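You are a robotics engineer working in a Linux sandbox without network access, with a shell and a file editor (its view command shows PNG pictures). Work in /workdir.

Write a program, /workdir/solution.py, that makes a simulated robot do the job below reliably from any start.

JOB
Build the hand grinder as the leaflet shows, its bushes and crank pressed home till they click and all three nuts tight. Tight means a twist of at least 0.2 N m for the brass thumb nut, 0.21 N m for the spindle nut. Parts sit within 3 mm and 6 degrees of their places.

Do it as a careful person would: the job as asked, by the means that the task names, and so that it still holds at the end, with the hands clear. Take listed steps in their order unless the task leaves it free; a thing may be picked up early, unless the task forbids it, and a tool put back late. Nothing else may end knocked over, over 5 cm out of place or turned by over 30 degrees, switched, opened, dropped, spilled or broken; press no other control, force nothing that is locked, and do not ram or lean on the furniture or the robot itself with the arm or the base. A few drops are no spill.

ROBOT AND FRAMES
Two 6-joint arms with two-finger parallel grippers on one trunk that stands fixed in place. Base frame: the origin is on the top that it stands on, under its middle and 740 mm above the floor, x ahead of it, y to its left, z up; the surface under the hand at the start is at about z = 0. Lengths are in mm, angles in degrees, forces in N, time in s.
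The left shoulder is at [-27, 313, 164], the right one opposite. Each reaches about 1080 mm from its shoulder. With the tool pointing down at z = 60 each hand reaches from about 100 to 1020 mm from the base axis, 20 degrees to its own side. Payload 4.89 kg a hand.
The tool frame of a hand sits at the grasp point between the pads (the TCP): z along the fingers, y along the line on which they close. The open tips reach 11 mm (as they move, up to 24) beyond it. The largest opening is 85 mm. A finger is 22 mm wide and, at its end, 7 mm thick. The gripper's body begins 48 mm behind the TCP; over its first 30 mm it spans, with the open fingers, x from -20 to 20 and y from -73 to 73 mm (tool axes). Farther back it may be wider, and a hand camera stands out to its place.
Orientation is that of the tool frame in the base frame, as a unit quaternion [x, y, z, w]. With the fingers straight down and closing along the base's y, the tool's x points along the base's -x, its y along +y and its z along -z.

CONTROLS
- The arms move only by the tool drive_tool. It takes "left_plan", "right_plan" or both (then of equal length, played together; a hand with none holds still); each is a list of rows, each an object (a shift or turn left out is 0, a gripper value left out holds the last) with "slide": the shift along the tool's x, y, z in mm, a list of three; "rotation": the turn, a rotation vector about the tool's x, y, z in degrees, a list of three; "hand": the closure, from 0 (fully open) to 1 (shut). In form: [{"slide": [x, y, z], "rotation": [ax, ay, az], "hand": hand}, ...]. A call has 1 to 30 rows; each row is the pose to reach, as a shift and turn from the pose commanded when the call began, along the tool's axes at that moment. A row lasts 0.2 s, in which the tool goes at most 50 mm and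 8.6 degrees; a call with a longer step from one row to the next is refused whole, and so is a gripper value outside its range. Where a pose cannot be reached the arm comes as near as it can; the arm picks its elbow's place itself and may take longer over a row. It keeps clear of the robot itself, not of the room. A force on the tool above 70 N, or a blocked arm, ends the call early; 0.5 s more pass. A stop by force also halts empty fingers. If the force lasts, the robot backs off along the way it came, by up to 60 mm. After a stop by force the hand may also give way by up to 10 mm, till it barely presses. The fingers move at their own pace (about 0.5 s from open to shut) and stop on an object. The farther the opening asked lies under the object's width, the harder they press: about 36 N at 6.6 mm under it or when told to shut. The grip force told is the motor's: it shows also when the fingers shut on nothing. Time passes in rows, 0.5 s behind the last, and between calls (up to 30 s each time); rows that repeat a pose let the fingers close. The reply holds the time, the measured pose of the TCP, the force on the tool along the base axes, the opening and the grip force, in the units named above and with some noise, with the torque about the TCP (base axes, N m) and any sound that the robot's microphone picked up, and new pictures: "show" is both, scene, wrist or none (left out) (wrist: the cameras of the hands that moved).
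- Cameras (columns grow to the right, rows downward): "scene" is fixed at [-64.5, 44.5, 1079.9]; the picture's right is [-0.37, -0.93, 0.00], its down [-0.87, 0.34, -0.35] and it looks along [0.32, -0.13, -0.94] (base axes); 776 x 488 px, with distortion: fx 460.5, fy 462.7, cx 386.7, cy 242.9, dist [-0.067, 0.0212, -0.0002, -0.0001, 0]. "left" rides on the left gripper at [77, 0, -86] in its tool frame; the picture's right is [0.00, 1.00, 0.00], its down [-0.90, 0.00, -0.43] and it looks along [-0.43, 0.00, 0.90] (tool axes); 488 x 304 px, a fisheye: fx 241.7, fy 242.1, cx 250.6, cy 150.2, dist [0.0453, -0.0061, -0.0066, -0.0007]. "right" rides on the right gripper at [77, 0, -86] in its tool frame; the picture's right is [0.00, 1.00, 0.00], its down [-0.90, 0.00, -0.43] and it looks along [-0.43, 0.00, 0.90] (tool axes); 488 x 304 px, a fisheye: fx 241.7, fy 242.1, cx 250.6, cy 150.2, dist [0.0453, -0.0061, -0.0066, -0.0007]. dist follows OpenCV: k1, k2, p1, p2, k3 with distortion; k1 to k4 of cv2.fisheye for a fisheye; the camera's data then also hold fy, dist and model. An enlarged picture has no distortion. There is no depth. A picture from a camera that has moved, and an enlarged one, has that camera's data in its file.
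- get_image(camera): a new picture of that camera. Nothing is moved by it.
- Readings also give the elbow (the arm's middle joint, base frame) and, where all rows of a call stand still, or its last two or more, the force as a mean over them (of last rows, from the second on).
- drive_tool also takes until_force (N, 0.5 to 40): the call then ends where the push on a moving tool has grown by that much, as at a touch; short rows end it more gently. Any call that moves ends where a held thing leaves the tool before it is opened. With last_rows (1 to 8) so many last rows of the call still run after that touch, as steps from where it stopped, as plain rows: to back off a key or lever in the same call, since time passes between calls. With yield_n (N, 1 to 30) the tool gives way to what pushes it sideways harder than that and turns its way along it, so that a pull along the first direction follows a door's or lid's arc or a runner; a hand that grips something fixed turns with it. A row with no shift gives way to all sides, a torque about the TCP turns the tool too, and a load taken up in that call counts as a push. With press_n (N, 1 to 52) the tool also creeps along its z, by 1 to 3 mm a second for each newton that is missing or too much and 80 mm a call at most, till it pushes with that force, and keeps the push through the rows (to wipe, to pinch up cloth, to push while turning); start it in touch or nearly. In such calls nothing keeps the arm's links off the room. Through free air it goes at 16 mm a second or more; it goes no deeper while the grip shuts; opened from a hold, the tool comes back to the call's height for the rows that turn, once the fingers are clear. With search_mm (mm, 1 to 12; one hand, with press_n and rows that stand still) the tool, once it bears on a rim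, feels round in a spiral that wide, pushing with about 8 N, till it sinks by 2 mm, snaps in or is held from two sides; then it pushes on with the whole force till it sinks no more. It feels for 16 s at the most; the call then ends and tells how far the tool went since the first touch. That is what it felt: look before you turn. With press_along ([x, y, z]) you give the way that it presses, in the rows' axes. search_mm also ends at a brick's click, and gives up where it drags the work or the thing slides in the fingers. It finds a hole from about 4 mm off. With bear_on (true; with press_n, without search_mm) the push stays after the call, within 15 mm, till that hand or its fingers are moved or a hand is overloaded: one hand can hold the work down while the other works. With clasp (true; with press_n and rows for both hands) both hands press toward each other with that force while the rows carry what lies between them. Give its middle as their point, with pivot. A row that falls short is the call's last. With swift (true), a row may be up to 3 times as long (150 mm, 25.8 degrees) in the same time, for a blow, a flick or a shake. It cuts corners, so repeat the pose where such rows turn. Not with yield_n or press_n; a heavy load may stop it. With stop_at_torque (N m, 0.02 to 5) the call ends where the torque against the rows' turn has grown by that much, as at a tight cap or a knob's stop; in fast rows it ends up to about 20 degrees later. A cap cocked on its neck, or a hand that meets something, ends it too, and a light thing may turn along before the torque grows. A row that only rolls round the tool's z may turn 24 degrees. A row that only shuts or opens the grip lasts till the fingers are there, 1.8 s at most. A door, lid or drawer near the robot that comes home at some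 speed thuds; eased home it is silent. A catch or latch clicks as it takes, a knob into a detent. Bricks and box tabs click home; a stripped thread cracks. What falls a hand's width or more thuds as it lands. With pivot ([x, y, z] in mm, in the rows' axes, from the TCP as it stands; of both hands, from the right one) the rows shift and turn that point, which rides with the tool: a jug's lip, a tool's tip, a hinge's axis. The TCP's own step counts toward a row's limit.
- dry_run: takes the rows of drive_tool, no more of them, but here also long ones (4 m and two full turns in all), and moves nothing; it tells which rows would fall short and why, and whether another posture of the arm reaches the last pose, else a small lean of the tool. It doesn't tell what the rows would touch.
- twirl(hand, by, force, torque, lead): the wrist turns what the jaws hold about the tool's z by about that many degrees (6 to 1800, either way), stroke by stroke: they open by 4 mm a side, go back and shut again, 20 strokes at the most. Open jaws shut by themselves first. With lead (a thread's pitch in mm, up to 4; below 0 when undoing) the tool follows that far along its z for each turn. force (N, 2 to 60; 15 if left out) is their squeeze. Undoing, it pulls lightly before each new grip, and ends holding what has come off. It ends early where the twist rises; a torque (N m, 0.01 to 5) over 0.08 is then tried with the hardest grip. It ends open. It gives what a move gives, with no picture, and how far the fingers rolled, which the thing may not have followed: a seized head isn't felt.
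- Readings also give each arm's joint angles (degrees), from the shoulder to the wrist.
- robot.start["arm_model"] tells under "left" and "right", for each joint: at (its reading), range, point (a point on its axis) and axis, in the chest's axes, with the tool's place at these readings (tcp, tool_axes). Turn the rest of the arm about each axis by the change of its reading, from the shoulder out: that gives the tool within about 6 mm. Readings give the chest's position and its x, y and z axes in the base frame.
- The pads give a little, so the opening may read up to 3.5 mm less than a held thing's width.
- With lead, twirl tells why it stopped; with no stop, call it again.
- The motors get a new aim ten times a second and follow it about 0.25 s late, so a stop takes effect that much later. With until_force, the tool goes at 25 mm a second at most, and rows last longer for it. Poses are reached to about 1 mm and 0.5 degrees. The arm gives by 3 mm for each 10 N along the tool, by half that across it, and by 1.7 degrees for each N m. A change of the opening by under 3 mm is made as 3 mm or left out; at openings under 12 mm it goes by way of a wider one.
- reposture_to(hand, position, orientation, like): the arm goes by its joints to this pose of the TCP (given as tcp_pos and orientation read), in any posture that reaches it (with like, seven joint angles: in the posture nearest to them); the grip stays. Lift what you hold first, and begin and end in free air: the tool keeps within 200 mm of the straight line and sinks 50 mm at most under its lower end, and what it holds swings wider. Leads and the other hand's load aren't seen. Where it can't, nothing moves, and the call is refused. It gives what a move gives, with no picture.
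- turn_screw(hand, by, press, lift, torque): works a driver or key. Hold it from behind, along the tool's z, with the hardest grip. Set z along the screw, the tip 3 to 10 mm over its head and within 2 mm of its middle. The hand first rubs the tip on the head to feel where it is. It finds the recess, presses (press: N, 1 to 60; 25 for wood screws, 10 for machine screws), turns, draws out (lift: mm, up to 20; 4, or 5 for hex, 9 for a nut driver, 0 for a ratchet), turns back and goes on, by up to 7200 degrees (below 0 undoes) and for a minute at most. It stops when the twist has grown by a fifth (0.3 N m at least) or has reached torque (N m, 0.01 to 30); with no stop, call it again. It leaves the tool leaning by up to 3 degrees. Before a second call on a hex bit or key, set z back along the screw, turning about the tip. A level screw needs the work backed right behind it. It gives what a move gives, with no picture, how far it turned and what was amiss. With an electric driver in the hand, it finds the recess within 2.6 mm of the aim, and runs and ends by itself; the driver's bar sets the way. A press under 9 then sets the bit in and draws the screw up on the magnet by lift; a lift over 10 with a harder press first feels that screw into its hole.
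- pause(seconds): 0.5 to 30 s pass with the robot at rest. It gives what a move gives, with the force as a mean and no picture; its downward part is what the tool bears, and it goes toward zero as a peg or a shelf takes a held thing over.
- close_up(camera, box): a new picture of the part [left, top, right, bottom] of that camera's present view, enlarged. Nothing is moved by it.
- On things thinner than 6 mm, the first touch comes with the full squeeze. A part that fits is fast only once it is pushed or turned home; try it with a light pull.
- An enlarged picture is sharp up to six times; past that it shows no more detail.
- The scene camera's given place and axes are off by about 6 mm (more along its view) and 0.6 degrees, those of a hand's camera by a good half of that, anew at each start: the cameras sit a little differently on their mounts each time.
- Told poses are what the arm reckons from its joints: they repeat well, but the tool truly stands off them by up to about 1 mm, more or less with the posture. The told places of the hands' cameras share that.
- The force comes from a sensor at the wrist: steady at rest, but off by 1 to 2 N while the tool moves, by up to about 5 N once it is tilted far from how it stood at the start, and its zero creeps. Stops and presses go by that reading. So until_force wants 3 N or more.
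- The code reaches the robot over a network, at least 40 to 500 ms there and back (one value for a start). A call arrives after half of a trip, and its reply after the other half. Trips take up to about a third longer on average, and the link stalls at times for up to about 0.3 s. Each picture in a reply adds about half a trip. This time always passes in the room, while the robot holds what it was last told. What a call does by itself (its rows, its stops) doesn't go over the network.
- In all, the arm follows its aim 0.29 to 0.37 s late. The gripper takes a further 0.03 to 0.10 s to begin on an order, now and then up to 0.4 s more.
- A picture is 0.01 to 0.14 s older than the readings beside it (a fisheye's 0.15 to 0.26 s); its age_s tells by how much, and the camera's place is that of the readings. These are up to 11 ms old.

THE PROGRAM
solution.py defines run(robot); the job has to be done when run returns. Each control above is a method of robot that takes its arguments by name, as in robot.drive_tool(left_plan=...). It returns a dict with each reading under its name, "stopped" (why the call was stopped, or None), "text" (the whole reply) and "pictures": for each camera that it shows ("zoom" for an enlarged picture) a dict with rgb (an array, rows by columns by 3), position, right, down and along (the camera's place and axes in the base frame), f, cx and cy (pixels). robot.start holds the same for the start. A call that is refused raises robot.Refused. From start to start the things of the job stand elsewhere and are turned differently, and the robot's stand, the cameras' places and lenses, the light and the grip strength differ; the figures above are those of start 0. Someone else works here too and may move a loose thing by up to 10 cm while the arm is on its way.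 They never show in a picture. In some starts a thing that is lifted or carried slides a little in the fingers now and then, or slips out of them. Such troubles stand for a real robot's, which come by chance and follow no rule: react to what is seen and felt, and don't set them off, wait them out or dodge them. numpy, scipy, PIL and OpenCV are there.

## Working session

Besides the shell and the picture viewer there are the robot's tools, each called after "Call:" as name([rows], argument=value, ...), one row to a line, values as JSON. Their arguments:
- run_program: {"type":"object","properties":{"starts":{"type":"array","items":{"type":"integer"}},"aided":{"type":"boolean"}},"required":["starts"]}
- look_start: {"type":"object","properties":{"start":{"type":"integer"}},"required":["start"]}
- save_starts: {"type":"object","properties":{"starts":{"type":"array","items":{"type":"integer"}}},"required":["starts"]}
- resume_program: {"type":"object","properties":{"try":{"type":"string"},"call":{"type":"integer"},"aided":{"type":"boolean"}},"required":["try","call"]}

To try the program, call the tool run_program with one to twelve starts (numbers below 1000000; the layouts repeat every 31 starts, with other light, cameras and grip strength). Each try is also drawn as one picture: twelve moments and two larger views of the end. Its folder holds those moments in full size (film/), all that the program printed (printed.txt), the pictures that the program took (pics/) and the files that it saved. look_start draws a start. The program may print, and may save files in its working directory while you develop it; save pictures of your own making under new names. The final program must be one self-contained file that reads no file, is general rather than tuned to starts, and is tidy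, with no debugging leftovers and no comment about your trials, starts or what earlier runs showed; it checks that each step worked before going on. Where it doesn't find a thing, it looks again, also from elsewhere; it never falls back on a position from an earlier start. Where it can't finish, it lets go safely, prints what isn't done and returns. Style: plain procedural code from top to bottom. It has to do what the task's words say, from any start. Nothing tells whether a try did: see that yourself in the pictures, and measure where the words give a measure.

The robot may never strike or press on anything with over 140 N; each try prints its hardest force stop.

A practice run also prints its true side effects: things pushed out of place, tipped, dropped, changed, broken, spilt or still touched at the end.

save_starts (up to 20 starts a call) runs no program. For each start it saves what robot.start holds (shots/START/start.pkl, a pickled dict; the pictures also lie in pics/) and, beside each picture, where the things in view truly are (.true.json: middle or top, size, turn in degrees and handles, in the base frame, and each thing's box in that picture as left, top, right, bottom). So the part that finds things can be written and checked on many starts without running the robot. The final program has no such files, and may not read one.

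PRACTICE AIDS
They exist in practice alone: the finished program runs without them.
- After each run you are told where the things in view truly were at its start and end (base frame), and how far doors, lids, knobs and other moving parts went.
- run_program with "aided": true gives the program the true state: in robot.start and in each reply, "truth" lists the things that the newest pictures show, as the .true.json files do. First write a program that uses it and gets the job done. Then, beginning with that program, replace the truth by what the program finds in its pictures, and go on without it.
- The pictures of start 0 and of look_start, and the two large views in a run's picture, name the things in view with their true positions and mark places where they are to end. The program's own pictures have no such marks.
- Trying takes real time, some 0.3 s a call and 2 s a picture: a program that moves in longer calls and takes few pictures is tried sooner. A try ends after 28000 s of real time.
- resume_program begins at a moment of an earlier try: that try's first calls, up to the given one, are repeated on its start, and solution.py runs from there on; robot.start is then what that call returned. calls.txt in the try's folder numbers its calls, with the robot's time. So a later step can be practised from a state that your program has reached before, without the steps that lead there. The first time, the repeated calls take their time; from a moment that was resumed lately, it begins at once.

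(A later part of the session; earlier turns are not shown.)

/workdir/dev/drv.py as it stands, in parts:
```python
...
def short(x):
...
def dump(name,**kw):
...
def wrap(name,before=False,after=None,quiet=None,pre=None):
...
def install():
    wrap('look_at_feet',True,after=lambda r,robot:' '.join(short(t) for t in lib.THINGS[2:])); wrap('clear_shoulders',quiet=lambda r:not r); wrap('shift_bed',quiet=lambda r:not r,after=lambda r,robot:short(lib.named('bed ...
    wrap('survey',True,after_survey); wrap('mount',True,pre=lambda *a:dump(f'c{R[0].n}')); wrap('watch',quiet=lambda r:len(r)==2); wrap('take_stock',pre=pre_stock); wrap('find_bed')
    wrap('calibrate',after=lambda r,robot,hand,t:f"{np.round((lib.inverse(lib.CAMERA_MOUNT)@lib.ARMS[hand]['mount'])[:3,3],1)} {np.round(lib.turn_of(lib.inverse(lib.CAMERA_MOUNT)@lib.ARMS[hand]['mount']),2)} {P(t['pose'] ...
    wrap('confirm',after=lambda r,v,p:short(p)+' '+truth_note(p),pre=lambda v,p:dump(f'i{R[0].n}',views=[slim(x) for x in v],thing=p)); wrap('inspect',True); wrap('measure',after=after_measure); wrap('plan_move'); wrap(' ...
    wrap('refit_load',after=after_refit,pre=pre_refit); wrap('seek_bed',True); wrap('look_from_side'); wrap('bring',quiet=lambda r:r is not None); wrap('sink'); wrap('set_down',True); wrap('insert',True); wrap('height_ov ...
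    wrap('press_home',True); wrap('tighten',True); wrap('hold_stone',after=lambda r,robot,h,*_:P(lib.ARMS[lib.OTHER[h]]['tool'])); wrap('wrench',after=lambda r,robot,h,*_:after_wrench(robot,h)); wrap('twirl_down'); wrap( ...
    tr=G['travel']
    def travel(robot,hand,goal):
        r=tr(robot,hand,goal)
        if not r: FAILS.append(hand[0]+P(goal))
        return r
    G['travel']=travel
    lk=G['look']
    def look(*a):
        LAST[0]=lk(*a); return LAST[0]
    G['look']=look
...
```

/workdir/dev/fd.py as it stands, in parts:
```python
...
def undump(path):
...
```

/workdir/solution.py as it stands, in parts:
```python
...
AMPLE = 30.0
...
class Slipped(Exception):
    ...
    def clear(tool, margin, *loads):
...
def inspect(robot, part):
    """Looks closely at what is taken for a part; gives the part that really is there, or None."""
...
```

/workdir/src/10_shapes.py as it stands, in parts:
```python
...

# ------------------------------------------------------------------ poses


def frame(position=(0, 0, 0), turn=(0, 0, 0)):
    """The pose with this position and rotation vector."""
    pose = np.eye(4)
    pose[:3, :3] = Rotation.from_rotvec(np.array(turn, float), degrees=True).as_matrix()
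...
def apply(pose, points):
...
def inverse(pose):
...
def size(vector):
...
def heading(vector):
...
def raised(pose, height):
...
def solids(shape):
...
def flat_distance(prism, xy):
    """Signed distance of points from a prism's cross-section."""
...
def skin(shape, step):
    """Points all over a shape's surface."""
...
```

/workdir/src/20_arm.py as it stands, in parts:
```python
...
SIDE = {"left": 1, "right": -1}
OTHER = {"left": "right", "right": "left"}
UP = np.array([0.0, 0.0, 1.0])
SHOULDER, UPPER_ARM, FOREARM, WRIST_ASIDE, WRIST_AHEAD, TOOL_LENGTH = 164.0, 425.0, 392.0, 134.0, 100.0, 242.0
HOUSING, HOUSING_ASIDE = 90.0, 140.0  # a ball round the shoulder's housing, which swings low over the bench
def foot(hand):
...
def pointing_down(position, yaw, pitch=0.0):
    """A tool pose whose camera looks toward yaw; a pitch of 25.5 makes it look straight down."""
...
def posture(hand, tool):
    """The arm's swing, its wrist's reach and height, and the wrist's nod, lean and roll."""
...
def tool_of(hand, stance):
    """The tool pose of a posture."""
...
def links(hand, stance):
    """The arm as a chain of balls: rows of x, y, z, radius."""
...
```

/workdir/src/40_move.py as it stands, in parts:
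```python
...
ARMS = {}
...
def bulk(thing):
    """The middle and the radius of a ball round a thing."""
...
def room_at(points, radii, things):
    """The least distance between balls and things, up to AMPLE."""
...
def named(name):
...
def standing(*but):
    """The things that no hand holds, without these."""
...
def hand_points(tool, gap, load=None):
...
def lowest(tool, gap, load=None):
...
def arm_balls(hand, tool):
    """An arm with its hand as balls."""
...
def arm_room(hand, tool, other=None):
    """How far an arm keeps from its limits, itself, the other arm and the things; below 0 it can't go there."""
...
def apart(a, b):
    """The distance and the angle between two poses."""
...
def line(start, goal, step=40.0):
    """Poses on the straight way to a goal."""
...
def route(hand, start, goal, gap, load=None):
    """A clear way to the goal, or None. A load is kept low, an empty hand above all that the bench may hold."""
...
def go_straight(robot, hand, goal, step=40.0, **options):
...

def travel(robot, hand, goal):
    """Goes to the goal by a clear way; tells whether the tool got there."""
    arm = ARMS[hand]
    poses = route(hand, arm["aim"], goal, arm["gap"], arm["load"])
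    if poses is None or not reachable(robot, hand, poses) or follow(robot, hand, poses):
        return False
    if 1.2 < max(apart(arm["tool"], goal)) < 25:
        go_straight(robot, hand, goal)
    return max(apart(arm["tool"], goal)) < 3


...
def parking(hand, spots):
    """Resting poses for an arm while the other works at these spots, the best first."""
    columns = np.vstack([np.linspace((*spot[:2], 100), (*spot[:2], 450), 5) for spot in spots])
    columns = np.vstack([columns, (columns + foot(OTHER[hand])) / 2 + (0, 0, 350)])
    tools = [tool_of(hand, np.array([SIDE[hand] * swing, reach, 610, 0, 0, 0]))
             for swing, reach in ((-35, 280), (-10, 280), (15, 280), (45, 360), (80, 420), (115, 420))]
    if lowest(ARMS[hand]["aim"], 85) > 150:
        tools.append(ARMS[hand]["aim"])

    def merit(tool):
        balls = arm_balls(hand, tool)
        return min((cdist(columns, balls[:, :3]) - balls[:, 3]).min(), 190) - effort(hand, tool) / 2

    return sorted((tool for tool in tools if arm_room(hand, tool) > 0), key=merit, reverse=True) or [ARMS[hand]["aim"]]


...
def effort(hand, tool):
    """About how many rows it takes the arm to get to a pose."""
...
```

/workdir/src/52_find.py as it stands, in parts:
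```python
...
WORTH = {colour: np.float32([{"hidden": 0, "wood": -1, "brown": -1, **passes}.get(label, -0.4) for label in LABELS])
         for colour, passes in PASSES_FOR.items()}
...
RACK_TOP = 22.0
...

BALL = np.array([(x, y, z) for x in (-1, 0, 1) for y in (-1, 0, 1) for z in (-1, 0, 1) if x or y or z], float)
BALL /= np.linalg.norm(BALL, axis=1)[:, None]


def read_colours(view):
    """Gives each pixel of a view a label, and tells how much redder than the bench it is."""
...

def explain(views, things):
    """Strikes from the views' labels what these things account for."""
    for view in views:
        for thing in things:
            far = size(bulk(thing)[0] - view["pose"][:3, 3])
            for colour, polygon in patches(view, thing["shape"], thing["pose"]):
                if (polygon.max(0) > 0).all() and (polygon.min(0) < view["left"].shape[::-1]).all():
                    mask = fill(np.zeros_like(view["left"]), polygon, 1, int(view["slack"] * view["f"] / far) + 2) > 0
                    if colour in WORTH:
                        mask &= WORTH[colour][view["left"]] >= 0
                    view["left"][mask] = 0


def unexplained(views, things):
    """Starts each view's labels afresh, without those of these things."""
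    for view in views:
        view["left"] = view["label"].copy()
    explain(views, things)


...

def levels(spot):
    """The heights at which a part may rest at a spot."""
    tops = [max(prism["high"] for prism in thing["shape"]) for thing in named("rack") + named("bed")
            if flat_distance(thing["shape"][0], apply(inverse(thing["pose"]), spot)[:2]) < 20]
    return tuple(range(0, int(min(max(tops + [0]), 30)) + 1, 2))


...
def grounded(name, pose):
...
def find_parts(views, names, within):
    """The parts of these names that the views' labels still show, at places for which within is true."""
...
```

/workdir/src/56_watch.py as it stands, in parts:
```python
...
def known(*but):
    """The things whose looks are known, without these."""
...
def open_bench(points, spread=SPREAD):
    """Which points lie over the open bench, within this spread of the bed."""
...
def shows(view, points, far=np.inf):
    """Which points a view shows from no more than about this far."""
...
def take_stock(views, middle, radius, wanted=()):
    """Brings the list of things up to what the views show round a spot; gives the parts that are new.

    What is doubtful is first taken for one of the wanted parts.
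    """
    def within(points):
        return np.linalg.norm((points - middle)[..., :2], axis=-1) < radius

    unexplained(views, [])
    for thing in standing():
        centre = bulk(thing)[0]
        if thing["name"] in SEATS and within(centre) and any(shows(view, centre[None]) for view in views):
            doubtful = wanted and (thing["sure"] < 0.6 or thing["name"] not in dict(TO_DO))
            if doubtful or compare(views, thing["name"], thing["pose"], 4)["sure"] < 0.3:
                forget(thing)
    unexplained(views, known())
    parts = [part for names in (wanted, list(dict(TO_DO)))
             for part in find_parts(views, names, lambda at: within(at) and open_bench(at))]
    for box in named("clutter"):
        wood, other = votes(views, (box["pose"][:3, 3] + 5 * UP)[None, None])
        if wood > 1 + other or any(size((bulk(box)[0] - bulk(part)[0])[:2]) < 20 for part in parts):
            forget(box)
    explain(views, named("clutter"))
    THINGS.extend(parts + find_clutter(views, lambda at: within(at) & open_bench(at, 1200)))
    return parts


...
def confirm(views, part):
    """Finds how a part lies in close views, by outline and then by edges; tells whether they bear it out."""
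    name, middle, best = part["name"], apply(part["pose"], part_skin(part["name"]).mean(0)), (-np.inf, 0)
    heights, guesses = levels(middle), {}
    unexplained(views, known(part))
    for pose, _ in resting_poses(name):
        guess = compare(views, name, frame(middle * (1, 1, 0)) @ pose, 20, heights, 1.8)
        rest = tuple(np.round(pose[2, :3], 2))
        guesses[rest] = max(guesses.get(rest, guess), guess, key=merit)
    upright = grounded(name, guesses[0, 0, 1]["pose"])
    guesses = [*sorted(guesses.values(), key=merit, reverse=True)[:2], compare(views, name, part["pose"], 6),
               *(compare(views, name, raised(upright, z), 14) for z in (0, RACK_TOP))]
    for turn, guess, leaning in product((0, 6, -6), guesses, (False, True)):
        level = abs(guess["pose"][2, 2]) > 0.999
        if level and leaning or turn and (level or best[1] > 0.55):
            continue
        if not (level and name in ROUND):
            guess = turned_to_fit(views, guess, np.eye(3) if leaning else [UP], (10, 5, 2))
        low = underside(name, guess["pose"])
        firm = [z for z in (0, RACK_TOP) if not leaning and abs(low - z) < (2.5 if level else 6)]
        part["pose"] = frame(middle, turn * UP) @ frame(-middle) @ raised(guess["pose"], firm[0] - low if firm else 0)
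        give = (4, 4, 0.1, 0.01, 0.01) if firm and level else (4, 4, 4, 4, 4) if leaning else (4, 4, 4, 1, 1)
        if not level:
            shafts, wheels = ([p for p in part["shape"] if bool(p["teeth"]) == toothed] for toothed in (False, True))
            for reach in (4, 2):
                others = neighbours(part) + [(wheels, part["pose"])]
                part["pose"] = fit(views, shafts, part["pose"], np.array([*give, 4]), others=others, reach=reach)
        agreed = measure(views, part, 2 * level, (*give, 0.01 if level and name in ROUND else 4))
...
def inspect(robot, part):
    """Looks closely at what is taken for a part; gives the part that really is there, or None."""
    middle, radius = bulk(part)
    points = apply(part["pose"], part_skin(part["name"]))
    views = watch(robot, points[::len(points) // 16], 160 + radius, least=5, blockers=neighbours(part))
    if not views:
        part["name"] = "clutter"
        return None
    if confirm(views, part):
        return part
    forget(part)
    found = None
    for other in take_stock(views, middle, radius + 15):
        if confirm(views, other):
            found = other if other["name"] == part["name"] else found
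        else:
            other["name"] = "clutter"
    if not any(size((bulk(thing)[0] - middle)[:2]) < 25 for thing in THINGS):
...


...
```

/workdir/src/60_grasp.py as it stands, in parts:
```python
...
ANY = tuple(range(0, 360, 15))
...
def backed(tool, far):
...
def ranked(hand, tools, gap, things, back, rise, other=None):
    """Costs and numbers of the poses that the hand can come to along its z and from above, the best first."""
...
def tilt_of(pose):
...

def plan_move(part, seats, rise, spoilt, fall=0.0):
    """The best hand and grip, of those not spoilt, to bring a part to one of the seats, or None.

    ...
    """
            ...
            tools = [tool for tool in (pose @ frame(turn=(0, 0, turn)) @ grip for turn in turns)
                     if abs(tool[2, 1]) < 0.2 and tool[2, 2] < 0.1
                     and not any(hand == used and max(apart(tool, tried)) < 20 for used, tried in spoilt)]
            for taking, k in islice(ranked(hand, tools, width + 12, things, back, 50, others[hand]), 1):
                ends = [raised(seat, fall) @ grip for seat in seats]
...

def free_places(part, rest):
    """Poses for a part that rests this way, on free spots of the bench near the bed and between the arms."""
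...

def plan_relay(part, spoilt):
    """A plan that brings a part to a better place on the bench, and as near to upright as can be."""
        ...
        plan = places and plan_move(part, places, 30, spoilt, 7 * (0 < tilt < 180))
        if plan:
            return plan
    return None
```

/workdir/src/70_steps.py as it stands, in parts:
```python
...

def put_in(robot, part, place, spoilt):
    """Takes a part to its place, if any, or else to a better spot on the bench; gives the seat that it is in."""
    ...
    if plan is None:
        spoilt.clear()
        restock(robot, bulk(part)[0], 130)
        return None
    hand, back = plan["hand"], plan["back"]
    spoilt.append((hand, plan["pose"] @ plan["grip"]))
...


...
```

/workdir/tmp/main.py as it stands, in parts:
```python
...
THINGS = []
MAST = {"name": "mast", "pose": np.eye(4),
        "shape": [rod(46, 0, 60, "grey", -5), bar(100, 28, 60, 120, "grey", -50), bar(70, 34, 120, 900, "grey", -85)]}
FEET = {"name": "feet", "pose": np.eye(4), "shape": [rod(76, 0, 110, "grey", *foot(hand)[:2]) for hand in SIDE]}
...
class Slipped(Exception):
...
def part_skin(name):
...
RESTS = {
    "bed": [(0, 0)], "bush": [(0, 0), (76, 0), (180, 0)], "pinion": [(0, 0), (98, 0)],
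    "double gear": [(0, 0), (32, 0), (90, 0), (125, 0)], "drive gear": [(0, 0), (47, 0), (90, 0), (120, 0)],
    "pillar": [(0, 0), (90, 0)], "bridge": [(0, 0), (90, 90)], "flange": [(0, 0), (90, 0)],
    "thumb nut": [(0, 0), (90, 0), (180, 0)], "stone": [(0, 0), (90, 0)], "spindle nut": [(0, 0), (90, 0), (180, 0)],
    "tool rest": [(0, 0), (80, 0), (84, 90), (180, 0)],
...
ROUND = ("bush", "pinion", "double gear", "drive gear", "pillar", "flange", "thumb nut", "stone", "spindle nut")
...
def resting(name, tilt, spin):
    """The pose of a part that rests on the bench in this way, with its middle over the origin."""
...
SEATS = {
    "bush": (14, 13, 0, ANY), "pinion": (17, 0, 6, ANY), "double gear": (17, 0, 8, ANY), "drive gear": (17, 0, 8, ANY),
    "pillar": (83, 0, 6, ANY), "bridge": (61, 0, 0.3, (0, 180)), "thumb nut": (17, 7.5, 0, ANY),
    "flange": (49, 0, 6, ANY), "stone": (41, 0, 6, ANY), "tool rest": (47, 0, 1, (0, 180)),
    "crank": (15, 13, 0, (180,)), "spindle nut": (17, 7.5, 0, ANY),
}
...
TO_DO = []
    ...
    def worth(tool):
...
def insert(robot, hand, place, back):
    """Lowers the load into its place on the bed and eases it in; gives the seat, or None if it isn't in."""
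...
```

View /workdir/tmp/a.png

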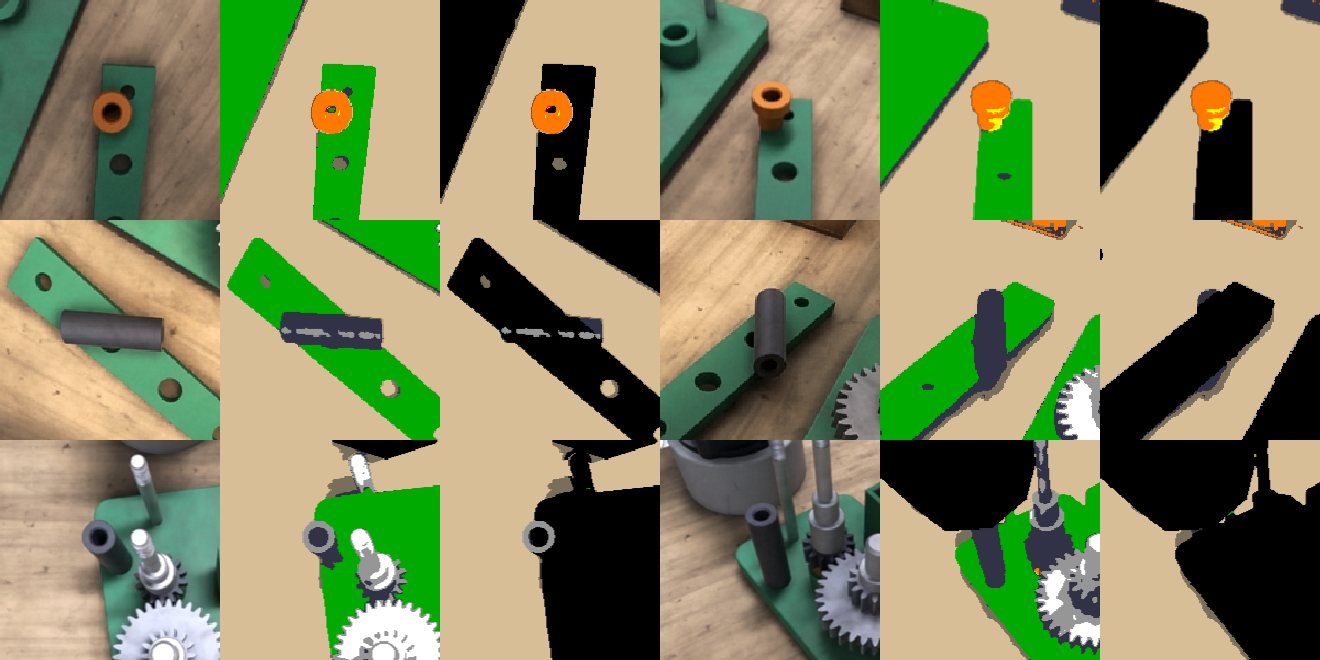

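```bash
cd /workdir; cp -r src tmp/src_v1; python - <<'E'
import re
def sub(f,a,b):
    s=open('src/'+f).read(); assert s.count(a)==1,(f,a,s.count(a)); open('src/'+f,'w').write(s.replace(a,b))
# parking
sub('40_move.py','''    tools = [tool_of(hand, np.array([SIDE[hand] * swing, reach, 610, 0, 0, 0]))
''','''    worker = np.vstack([links(OTHER[hand], posture(OTHER[hand], pointing_down((*spot[:2], 80), 0)))[10:] for spot in spots])
    tools = [tool_of(hand, np.array([SIDE[hand] * swing, reach, 610, 0, 0, 0]))
''')
sub('40_move.py','''        balls = arm_balls(hand, tool)
        return min((cdist(columns, balls[:, :3]) - balls[:, 3]).min(), 190) - effort(hand, tool) / 2
''','''        balls = arm_balls(hand, tool)[8:]
        return min((cdist(np.vstack([columns, worker[:, :3]]), balls[:, :3]) - balls[:, 3]).min(), 190) - effort(hand, tool) / 2
''')
# escape
sub('40_move.py','''def travel(robot, hand, goal):
    """Goes to the goal by a clear way; tells whether the tool got there."""
    arm = ARMS[hand]
    poses = route(hand, arm["aim"], goal, arm["gap"], arm["load"])
''','''def make_headroom(robot, hand):
    """Shifts a hand a little if its arm has no room to rise from where it is."""
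    arm = ARMS[hand]

    def headroom(shift):
        way = line(arm["aim"], frame(shift) @ arm["aim"], 10)
        free = all(room_at(hand_points(tool, arm["gap"], arm["load"]), 0, standing()) > 3 for tool in way)
        return min(arm_room(hand, tool) for tool in (way[-1], raised(way[-1], 40))) if free else -np.inf

    if arm_room(hand, raised(arm["aim"], 40)) < 0:
        shift = max(40 * BALL[BALL[:, 2] >= 0], key=headroom)
        if headroom(shift) > arm_room(hand, raised(arm["aim"], 40)) + 5:
            go_straight(robot, hand, frame(shift) @ arm["aim"], 15)


def travel(robot, hand, goal):
    """Goes to the goal by a clear way; tells whether the tool got there."""
    arm = ARMS[hand]
    make_headroom(robot, hand)
    poses = route(hand, arm["aim"], goal, arm["gap"], arm["load"])
''')
sub('52_find.py','''BALL = np.array([(x, y, z) for x in (-1, 0, 1) for y in (-1, 0, 1) for z in (-1, 0, 1) if x or y or z], float)
BALL /= np.linalg.norm(BALL, axis=1)[:, None]


''','')
sub('10_shapes.py','''# ------------------------------------------------------------------ poses

''','''# ------------------------------------------------------------------ poses

UP = np.array([0.0, 0.0, 1.0])
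BALL = np.array([step / np.linalg.norm(step) for step in np.array(list(product((-1, 0, 1), repeat=3))) if step.any()])

''')
sub('20_arm.py','UP = np.array([0.0, 0.0, 1.0])\n','')
# explain
sub('52_find.py','''def explain(views, things):
    """Strikes from the views' labels what these things account for."""
''','''def explain(views, things, least=0.0):
    """Strikes from the views' labels what these things account for with at least this worth."""
''')
sub('52_find.py','mask &= WORTH[colour][view["left"]] >= 0\n','mask &= WORTH[colour][view["left"]] >= least\n')
sub('52_find.py','''def unexplained(views, things):''','''def unexplained(views, things, least=0.0):''')
sub('52_find.py','''    explain(views, things)


def likeness''','''    explain(views, things, least)


def likeness''')
sub('52_find.py','''def levels(spot):
    """The heights at which a part may rest at a spot."""
    tops = [max(prism["high"] for prism in thing["shape"]) for thing in named("rack") + named("bed")
            if flat_distance(thing["shape"][0], apply(inverse(thing["pose"]), spot)[:2]) < 20]
    return tuple(range(0, int(min(max(tops + [0]), 30)) + 1, 2))
''','''def floors(spot, *but):
    """The heights of the level faces that may bear a part at a spot."""
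    return [0.0] + [thing["pose"][2, 3] + thing["shape"][0]["high"] for thing in standing(*but)
                    if thing["name"] in ("rack", "bed", "bridge", "stone", "flange") and thing["pose"][2, 2] > 0.99
                    and flat_distance(thing["shape"][0], apply(inverse(thing["pose"]), spot)[:2]) < 20]


def levels(spot, *but):
    """The heights at which a part may rest or lean at a spot."""
    return tuple(range(0, int(min(1.5 * max(floors(spot, *but)), 30)) + 1, 2))
''')
sub('56_watch.py','''    heights, guesses = levels(middle), {}
    unexplained(views, known(part))
''','''    heights, faces, guesses = levels(middle, part), sorted({RACK_TOP, *floors(middle, part)}), {}
    unexplained(views, known(part), 0.1)
''')
sub('56_watch.py','for z in (0, RACK_TOP))]','for z in faces)]')
sub('56_watch.py','firm = [z for z in (0, RACK_TOP) if not leaning','firm = [z for z in faces if not leaning')
sub('56_watch.py','''    unexplained(views, known())
    parts = [part for names in (wanted, list(dict(TO_DO)))
             for part in find_parts(views, names, lambda at: within(at) and open_bench(at))]
''','''    unexplained(views, known(), 0.1)
    parts = find_parts(views, wanted, lambda at: within(at) and open_bench(at))
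    explain(views, known())
    parts += find_parts(views, list(dict(TO_DO)), lambda at: within(at) and open_bench(at))
''')
sub('56_watch.py','for other in take_stock(views, middle, radius + 15):','for other in take_stock(views, middle, radius + 15):')
# drag
sub('60_grasp.py','''def plan_relay(part, spoilt):''','''def pinches(part):
    """All the ways to pinch a part as it lies, from above, as tool poses by their widths."""
    pose, found = part["pose"], {}
    points = apply(pose, skin(part["shape"], 2))
    across = [axis for axis in (*pose[:3, :3].T, np.cross(pose[:3, 2], UP)) if abs(axis[2]) < 0.2 * size(axis)]
    yaws = {round(heading(axis) + side) % 360 for axis in across for side in (-90, 90)}
    spots = {(*prism["at"], z) for prism in solids(part["shape"]) for z in np.arange(prism["low"], prism["high"], 7).round()}
    for spot, yaw, pitch in product(spots, yaws, (0, 25, -25, 50, -50)):
        tool = pointing_down(apply(pose, spot), yaw, pitch) @ frame((0, 0, -15))
        tool = raised(tool, max(2 - lowest(tool, 20), 0))
        local = apply(inverse(tool), points)
        pinched = local[(np.abs(local[:, 0]) < 11) & (np.abs(local[:, 2] - 5) < 18.5), 1]
        if len(pinched) and np.ptp(pinched) < 70 and abs(pinched.max() + pinched.min()) < 2:
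            found.setdefault(round(np.ptp(pinched)), []).append(tool)
    return found


def plan_drag(part, spoilt):
    """A plan that takes a part wherever the fingers get at it, and puts it down as it lies on a free spot."""
    middle, best = bulk(part)[0], {"cost": np.inf}
    places = free_places(part, grounded(part["name"], frame(-middle) @ part["pose"]))
    for (width, tools), hand in product(pinches(part).items(), SIDE) if places else ():
        other = parking(OTHER[hand], [middle, places[0][:3, 3]])[0]
        tools = [tool for tool in tools if untried(hand, tool, spoilt)]
        for cost, k in islice(ranked(hand, tools, width + 12, standing(), 50, 50, other), 8):
            grip = inverse(part["pose"]) @ tools[k]
            cost += size(tools[k][:2, 3] - middle[:2]) / 2 + size(middle - foot(hand)) / 60
            if cost < best["cost"] and any(ranked(hand, places @ grip, width + 7, standing(part), 50, 30, other)):
                best = {"cost": cost, "hand": hand, "pose": part["pose"], "grip": grip, "width": width, "back": 50,
                        "seats": places}
    return best if best["cost"] < np.inf else None


def plan_relay(part, spoilt):''')
sub('60_grasp.py','''        if plan:
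            return plan
    return None
''','''        if plan:
            return plan
    return plan_drag(part, spoilt)
''')
sub('60_grasp.py','''                     if abs(tool[2, 1]) < 0.2 and tool[2, 2] < 0.1
                     and not any(hand == used and max(apart(tool, tried)) < 20 for used, tried in spoilt)]
''','''                     if abs(tool[2, 1]) < 0.2 and tool[2, 2] < 0.1 and untried(hand, tool, spoilt)]
''')
sub('60_grasp.py','''def plan_move(part, seats''','''def untried(hand, tool, spoilt):
    return not any(hand == used and max(apart(tool, tried)) < 20 for used, tried in spoilt)


def plan_move(part, seats''')
E
cat > tmp/t32.py <<'E'
import sys; sys.path.insert(0,'dev')
from fd import *
import drv
for run,name,at in (('044_start47','bush',(158,321)),('044_start41','pinion',(94,-24)),('044_start38','pillar',(351,-26))):
    d=undump(f'runs/{run}/end.pkl'); part=min(named(name),key=lambda p:size(bulk(p)[0][:2]-at))
    t=time.time(); print(run,drv.short(plan_relay(part,[])),round(time.time()-t))
    t=time.time(); print('  drag',drv.short(plan_drag(part,[])),round(time.time()-t),{w:len(v) for w,v in pinches(part).items()})
for f,name,at in (('044_start46/s126','bush',(382,163,21)),('044_start48/s610','pillar',(403,-89,19)),('044_start50/s341','pillar',(128,-27,43))):
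    d=undump(f'runs/{f}.pkl'); r=take_stock(d['views'],d['middle'],d['radius'],[name]); print(f,at,drv.short(r))
    for p in r: print('   ',confirm([v for v in d['views'] if shows(v,bulk(p)[0][None])[0]][:2],p),drv.short(p))
E
python tmp/t32.py; python tmp/t21.py 044_start46/i133
```

```text
044_start47 plan[right c94 w22.6 b32 pitch104 tool(168.9,320.1,26.2 t150.8 y-179)] 1
  drag plan[left c27 w23 b50 pitch125 tool(159.3,320.1,26.1 t130.0 y-179)] 1 {23: 28, 15: 4, 19: 2, 17: 2, 22: 4}
044_start41 plan[right c31 w19 b50 pitch124 tool(93.2,-24.5,28.7 t155.0 y-152)] 9
  drag plan[right c31 w19 b50 pitch124 tool(93.2,-24.5,28.7 t155.0 y-152)] 6 {28: 62, 8: 50, 10: 8, 27: 6, 20: 26, 21: 2, 12: 2, 7: 6, 14: 10, 19: 2, 17: 2, 15: 2, 4: 2}
044_start38 plan[right c32 w56 b50 pitch90 tool(351.4,-26.2,26.3 t180.0 y-151)] 8
  drag plan[right c32 w56 b50 pitch90 tool(351.4,-26.2,26.3 t180.0 y-151)] 4 {18: 80, 56: 10}
044_start46/s126 (382, 163, 21) [bush(382.4,163.8,10.0 t0.0 y-15)s0.91]
    True bush(382.0,164.0,9.8 t0.0 y-0)s0.88
044_start48/s610 (403, -89, 19) [pillar(414.7,-112.9,14.6 t90.0 y115)s0.87]
    True pillar(390.4,-61.7,19.6 t90.7 y115)s0.85
044_start50/s341 (128, -27, 43) [pillar(128.3,-26.4,14.0 t0.0 y-10)s0.66]
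    True pillar(127.6,-27.1,13.9 t0.0 y0)s0.57
044_start46/i133 True bush 0.87 0.84 0 9.7 [('bed', np.float64(0.8)), ('bridge', np.float64(0.74)), ('bush', np.float64(0.87))]
```

```bash
cd /workdir; python - <<'E'
def sub(f,a,b):
    s=open('src/'+f).read(); assert s.count(a)==1,(f,a,s.count(a)); open('src/'+f,'w').write(s.replace(a,b))
sub('60_grasp.py','''        local = apply(inverse(tool), points)
        pinched = local[(np.abs(local[:, 0]) < 11) & (np.abs(local[:, 2] - 5) < 18.5), 1]
        if len(pinched) and np.ptp(pinched) < 70 and abs(pinched.max() + pinched.min()) < 2:
            found.setdefault(round(np.ptp(pinched)), []).append(tool)
''','''        x, y, z = apply(inverse(tool), points).T
        inner, outer = (y[(np.abs(x) < 11 + rim) & (np.abs(z - 5) < 18.5 + rim)] for rim in (-2.5, 1.5))
        if len(inner) and np.abs(outer).max() < min(inner.max(), -inner.min(), 33) + 1:
            found.setdefault(round(np.ptp(inner) + 1.5), []).append(tool)
''')
E
cat > tmp/t33.py <<'E'
import sys; sys.path.insert(0,'dev')
from fd import *
import drv
rng=np.random.default_rng(int(sys.argv[1])); T0=time.time(); n=0; kinds={}
runs=sorted(glob.glob('runs/04[234]_start*'))
while time.time()-T0<float(sys.argv[2]):
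    run=rng.choice(runs); cs=sorted(glob.glob(run+'/c*.pkl'),key=lambda f:int(f.split('/c')[-1][:-4]))
    if not cs: continue
    f=rng.choice(cs); d=undump(f); name,place=TO_DO[0]; bed=named('bed')[0]
    if not named(name): continue
    part=named(name)[0]; tl,sp=RESTS[name][rng.integers(len(RESTS[name]))]
    if name=='bridge' and tl or name=='crank' and tl>100 or name=='tool rest' and tl==180: continue
    c=bulk(part)[0]*(1,1,0); to=bed['pose'][:3,3]-c
    for k in range(50):
        at=c+to*rng.uniform(0,1)*(rng.random()<.7)+np.r_[rng.normal(0,50,2),0]
        part['pose']=frame(at,(0,0,rng.uniform(0,360)))@resting(name,tl,sp)
        pts=apply(part['pose'],part_skin(name))
        if room_at(pts,0,standing(part)+[MAST,FEET])>0.3 and pts[:,0].min()>-30: break
    else: continue
    depth,rest,_,turns=SEATS[name]; t=time.time()
    direct=plan_move(part,[bed['pose']@frame(place,(0,0,tn)) for tn in turns],min(depth,131-place[2])+12,[])
    plan=direct or plan_relay(part,[]); n+=1
    kind='direct' if direct else 'none' if not plan else 'drag' if plan['back']==50 else 'relay'; kinds[kind]=kinds.get(kind,0)+1
    if kind in('none','drag'):
        print(kind,f[5:],drv.short(part),'c',np.round(bulk(part)[0]),[(x['name'],round(room_at(pts,0,[x]))) for x in standing(part)+[MAST,FEET] if room_at(pts,0,[x])<28],round(time.time()-t),flush=True)
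        if kind=='none': pickle.dump({'arms':ARMS,'things':THINGS,'todo':TO_DO,'part':part},open(f'tmp/none_{sys.argv[1]}_{n}.pkl','wb'))
print(kinds)
E
export OMP_NUM_THREADS=1 OPENBLAS_NUM_THREADS=1; (python tmp/t33.py 1 500 > tmp/o1.txt 2>&1 & python tmp/t33.py 2 500 > tmp/o2.txt 2>&1; wait); cat tmp/o1.txt tmp/o2.txt | cut -c1-220
```

```text
drag 042_start13/c859.pkl crank(311.5,-307.1,10.6 t90.0 y131)s0.71 c [ 278. -311.   10.] [('bed', 11)] 14
drag 044_start38/c409.pkl double gear(532.9,-298.7,31.9 t90.0 y115)s0.58 c [ 518. -268.   32.] [] 4
drag 042_start6/c452.pkl drive gear(617.1,365.5,31.9 t90.0 y70)s0.77 c [633. 409.  32.] [] 3
drag 044_start43/c125.pkl bush(209.8,430.9,7.1 t76.0 y-130)s0.96 c [203. 423.  10.] [] 2
{'direct': 63, 'drag': 4, 'relay': 19}
none 042_start11/c537.pkl flange(379.0,-126.9,16.7 t90.0 y-99)s0.90 c [ 378. -131.   17.] [('rack', 9), ('bush', 22)] 2
drag 043_start15/c125.pkl bush(184.1,357.6,7.1 t76.0 y175)s0.92 c [173. 358.  10.] [] 2
drag 043_start14/c265.pkl double gear(483.4,405.2,43.7 t125.0 y-10)s0.77 c [456. 410.  24.] [('rack', 3), ('drive gear', 5)] 4
none 043_start0/c285.pkl pillar(522.0,-245.5,0.0 t0.0 y-136)s0.77 c [ 522. -245.   28.] [('leaflet', 11)] 23
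none 043_start0/c579.pkl flange(114.4,-334.3,16.7 t90.0 y157)s0.64 c [ 111. -333.   17.] [('feet', 8)] 2
drag 043_start12/c341.pkl drive gear(310.7,642.7,49.7 t120.0 y69)s0.81 c [297. 605.  27.] [] 4
none 043_start10/c566.pkl spindle nut(253.0,-196.8,-0.0 t0.0 y-177)s0.88 c [ 253. -197.    7.] [('bed', 3), ('tool rest', 14)] 26
{'direct': 64, 'relay': 19, 'none': 4, 'drag': 3}
```

```bash
cd /workdir; python - <<'E'
def sub(f,a,b):
    s=open('src/'+f).read(); assert s.count(a)==1,(f,a,s.count(a)); open('src/'+f,'w').write(s.replace(a,b))
sub('60_grasp.py','''    spots = {(*prism''','''    yaws = ANY if part["name"] in ROUND and abs(pose[2, 2]) > 0.98 else yaws
    spots = {(*prism''')
sub('60_grasp.py','(0, 25, -25, 50, -50)):','(0, 25, -25, 45, -45, 62, -62)):')
E
cat > tmp/t34.py <<'E'
import sys; sys.path.insert(0,'dev')
from fd import *
import drv
for f in sorted(glob.glob('tmp/none_*.pkl')):
    d=undump(f); part=d['part']; t=time.time(); p=plan_drag(part,[]); print(f,drv.short(part),drv.short(p),round(time.time()-t))
    if not p:
        for w,tools in pinches(part).items():
            r=sorted(((round(min(room_at(hand_points(backed(t,b),w+12),0,standing()) for b in (0,25,50)),1),round(min(room_at(hand_points(raised(t,b),w+12),0,standing()) for b in (25,50)),1),[round(max(arm_room(h,t,parking(OTHER[h],[t[:3,3]])[0]),-999)) for h in SIDE],round(180-tilt_of(t))) for t in tools),reverse=True)
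            print('  ',w,len(tools),[tuple(map(lambda x:x if isinstance(x,list) else float(x),e)) for e in r[:5]])
E
python tmp/t34.py
```

```text
tmp/none_2_30.pkl flange(379.0,-126.9,16.7 t90.0 y-99)s0.90 None 0
   35 24 [(-5.9, 12.8, [27, 27], 0.0), (-5.9, 12.8, [27, 27], 0.0), (-5.9, 12.8, [27, 27], 0.0), (-5.9, 12.8, [27, 27], 0.0), (-6.2, 9.0, [27, 27], 25.0)]
tmp/none_2_45.pkl pillar(522.0,-245.5,0.0 t0.0 y-136)s0.77 None 6
   19 1344 [(4.5, -7.9, [-270, 0], 62.0), (4.5, -7.9, [-270, 0], 62.0), (4.5, -7.9, [-270, 0], 62.0), (3.6, -9.2, [-150, 27], 45.0), (3.6, -9.2, [-150, 27], 45.0)]
tmp/none_2_48.pkl flange(114.4,-334.3,16.7 t90.0 y157)s0.64 None 0
   35 24 [(6.6, 12.8, [-49, -109], 0.0), (6.6, 12.8, [-49, -109], 0.0), (6.6, 12.8, [-51, -109], 0.0), (6.6, 12.8, [-52, -109], 0.0), (6.6, 12.3, [-32, -22], 25.0)]
tmp/none_2_90.pkl spindle nut(253.0,-196.8,-0.0 t0.0 y-177)s0.88 None 6
   32 432 [(-1.6, -3.9, [-82, -109], 62.0), (-1.6, -3.9, [-82, -109], 62.0), (-1.6, -3.9, [-82, -109], 62.0), (-2.5, 2.9, [27, 14], 0.0), (-2.5, 2.9, [27, 14], 0.0)]
```

```bash
cd /workdir; python - <<'E'
def sub(f,a,b):
    s=open('src/'+f).read(); assert s.count(a)==1,(f,a,s.count(a)); open('src/'+f,'w').write(s.replace(a,b))
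sub('60_grasp.py','''    spots = {(*prism["at"], z) for prism in solids(part["shape"]) for z in np.arange(prism["low"], prism["high"], 7).round()}
''','''    spots = [(*prism["at"], z) for prism in solids(part["shape"])
             for z in np.linspace(prism["low"], prism["high"], 3 + 2 * int((prism["high"] - prism["low"]) / 16))[1:-1]]
''')
sub('70_steps.py','''def put_in(robot, part, place, spoilt):''','''def move_neighbour(robot, part):
    """Takes away the nearest of the loose parts that may keep the fingers from this one."""
    points = apply(part["pose"], part_skin(part["name"]))
    near = [(room_at(points, 25, [other]), other) for other in standing(part) if other["name"] in SEATS]
    room, other = min(near, key=lambda pair: pair[0], default=(AMPLE, None))
    other = room < AMPLE and inspect(robot, other)
    if other:
        put_in(robot, other, None, [])


def put_in(robot, part, place, spoilt):''')
sub('70_steps.py','''        spoilt.clear()
        restock''','''        spoilt.clear()
        if place:
            move_neighbour(robot, part)
        restock''')
s=open('dev/drv.py').read()
s=s.replace("wrap('plan_relay');","wrap('plan_relay'); wrap('plan_drag'); wrap('move_neighbour',True);")
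open('dev/drv.py','w').write(s)
E
python tmp/t34.py | cut -c1-200; cat dev/lg.py; printf "import sys; sys.path.insert(0,'/workdir/dev')\nimport drop\ndef run(robot): drop.run(robot,4,200)\n" > solution.py
```

```text
tmp/none_2_30.pkl flange(379.0,-126.9,16.7 t90.0 y-99)s0.90 plan[right c29 w10 b50 pitch90 tool(378.4,-130.9,31.7 t180.0 y171)] 2
tmp/none_2_45.pkl pillar(522.0,-245.5,0.0 t0.0 y-136)s0.77 None 6
   19 1176 [(4.5, -7.9, [-270, 0], 62.0), (4.5, -7.9, [-270, 0], 62.0), (3.6, -9.2, [-150, 27], 45.0), (3.6, -9.2, [-150, 27], 45.0), (3.2, -9.0, [-271, 3], 62.0)]
tmp/none_2_48.pkl flange(114.4,-334.3,16.7 t90.0 y157)s0.64 plan[right c31 w10 b50 pitch90 tool(114.8,-322.9,27.3 t135.0 y-113)] 1
tmp/none_2_90.pkl spindle nut(253.0,-196.8,-0.0 t0.0 y-177)s0.88 None 4
   32 288 [(-1.6, -3.9, [-82, -109], 62.0), (-1.6, -3.9, [-82, -109], 62.0), (-2.5, 2.9, [27, 14], 0.0), (-2.5, 2.9, [27, 14], 0.0), (-2.6, 2.9, [27, 14], 0.0)]
"""One line per step, and the unusual lines of a log."""
import sys,re
for r in sys.argv[1:]:
    print('==',r); cur=''
    for l in open(f'/workdir/runs/{r}/log.txt'):
        l=l.rstrip(); m=re.match(r'\[(\d+) (\d+)s\]\s*(.*)',l)
        if not m: print(l[:160]); continue
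        n,t,b=m.groups(); f=re.search(r'!(\d+) travels',b); ex=f'!{f[1]} ' if f else ''
        if b.startswith('mount('):
            if cur: print(cur)
            cur=f"#{n} {t}s {b[6:b.index('[')]}: "
        elif b.startswith('measure'): cur+=re.search(r'-> 0?(\S+)',b)[1]+' '
        elif b.startswith('confirm'):
            x=re.search(r'-> (\w+) ([a-z ]+)\((\S+) t(\S+) y\S+\)s(\S+)',b); cur+=f"C{x[1][0]}{x[5][1:]}"+(f"/t{x[4]}" if float(x[4])>1 else '')+' '
            if x[1]=='False': cur+=f"<{x[2]} {x[3]} #{n}> "
        elif b.startswith(('plan_move','plan_relay')):
            x=re.search(r'-> plan\[(\w)\w+ (c\d+) w(\S+) b\d+ pitch(\d+)',b); cur+=(f"{x[1].upper()}{x[2]}"+(f"p{x[4]}" if x[4]!='0' else '') if x else 'NOPLAN')+('(relay) ' if 'relay' in b[:12] else ' ')
        elif b.startswith('take('): cur+='' if '-> True' in b else f'TAKEFAIL#{n} '
        elif b.startswith('refit_load'):
            x=re.search(r'-> (\w+) moved \[(.*?)\] turned \[(.*?)\]',b); mv=max(abs(float(v)) for v in x[2].split()); tn=max(abs(float(v)) for v in x[3].split())
            cur+=f"{'rf' if x[1]=='True' else 'REFITFAIL'}{mv:.0f}/{tn:.0f} "
        elif b.startswith('look_from_side'): cur+='SIDE ' if '1views' in b else 'NOSIDE '
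        elif b.startswith('sink'): cur+='s'+re.search(r'-> (\S+)',b)[1][:-1]+' '
        elif b.startswith('height_over'): cur+='h'+re.search(r'-> (\S+)',b)[1]+' '
        elif b.startswith('drive_tool'):
            if 'heard' in b: cur+=re.search(r"heard: ([^']*)",b)[1]+' '
            elif 'leant' in b: cur+=f'LEANT#{n} '
            elif 'stop_at_torque' in b or 'stroke' in b: cur+='W'+re.search(r'T=\[.*?, .*?, (.*?)\]',b)[1]+' '
            elif 'press_n' in b: cur+='w '
            elif 'stopped' in b and 'until_force' not in b: cur+=f"STOP#{n}({b[b.rindex('['):][:90]}) "
        elif b.startswith('twirl_down'): pass
        elif b.startswith('twirl'): cur+='T'+('!' if 'torque asked' in b else '')+(' CRACK' if 'crack' in b else '')+' '
        elif b.startswith(('DROP','REFUSED','recover ->','seek_bed(','set_down(','restock(','bring(','survey ->','shift_bed(','clear_shoulders(','look_at_feet ->')) or 'RAISED' in b or b.startswith(('insert -> None','press_home -> False','tighten -> False','hold_stone(','wrench(','sits(')):
            cur+=f"[#{n} {'survey' if b.startswith('survey') else b[:10]+b[b.index('->'):][:8] if b.startswith(('hold_stone','wrench')) else b[:110]}] "
        elif b.startswith('calibrate') and 'False' in b: cur+='CALFAIL '
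        elif b.startswith('DRY'): cur+='dry '
        cur+=ex
    print(cur)
```

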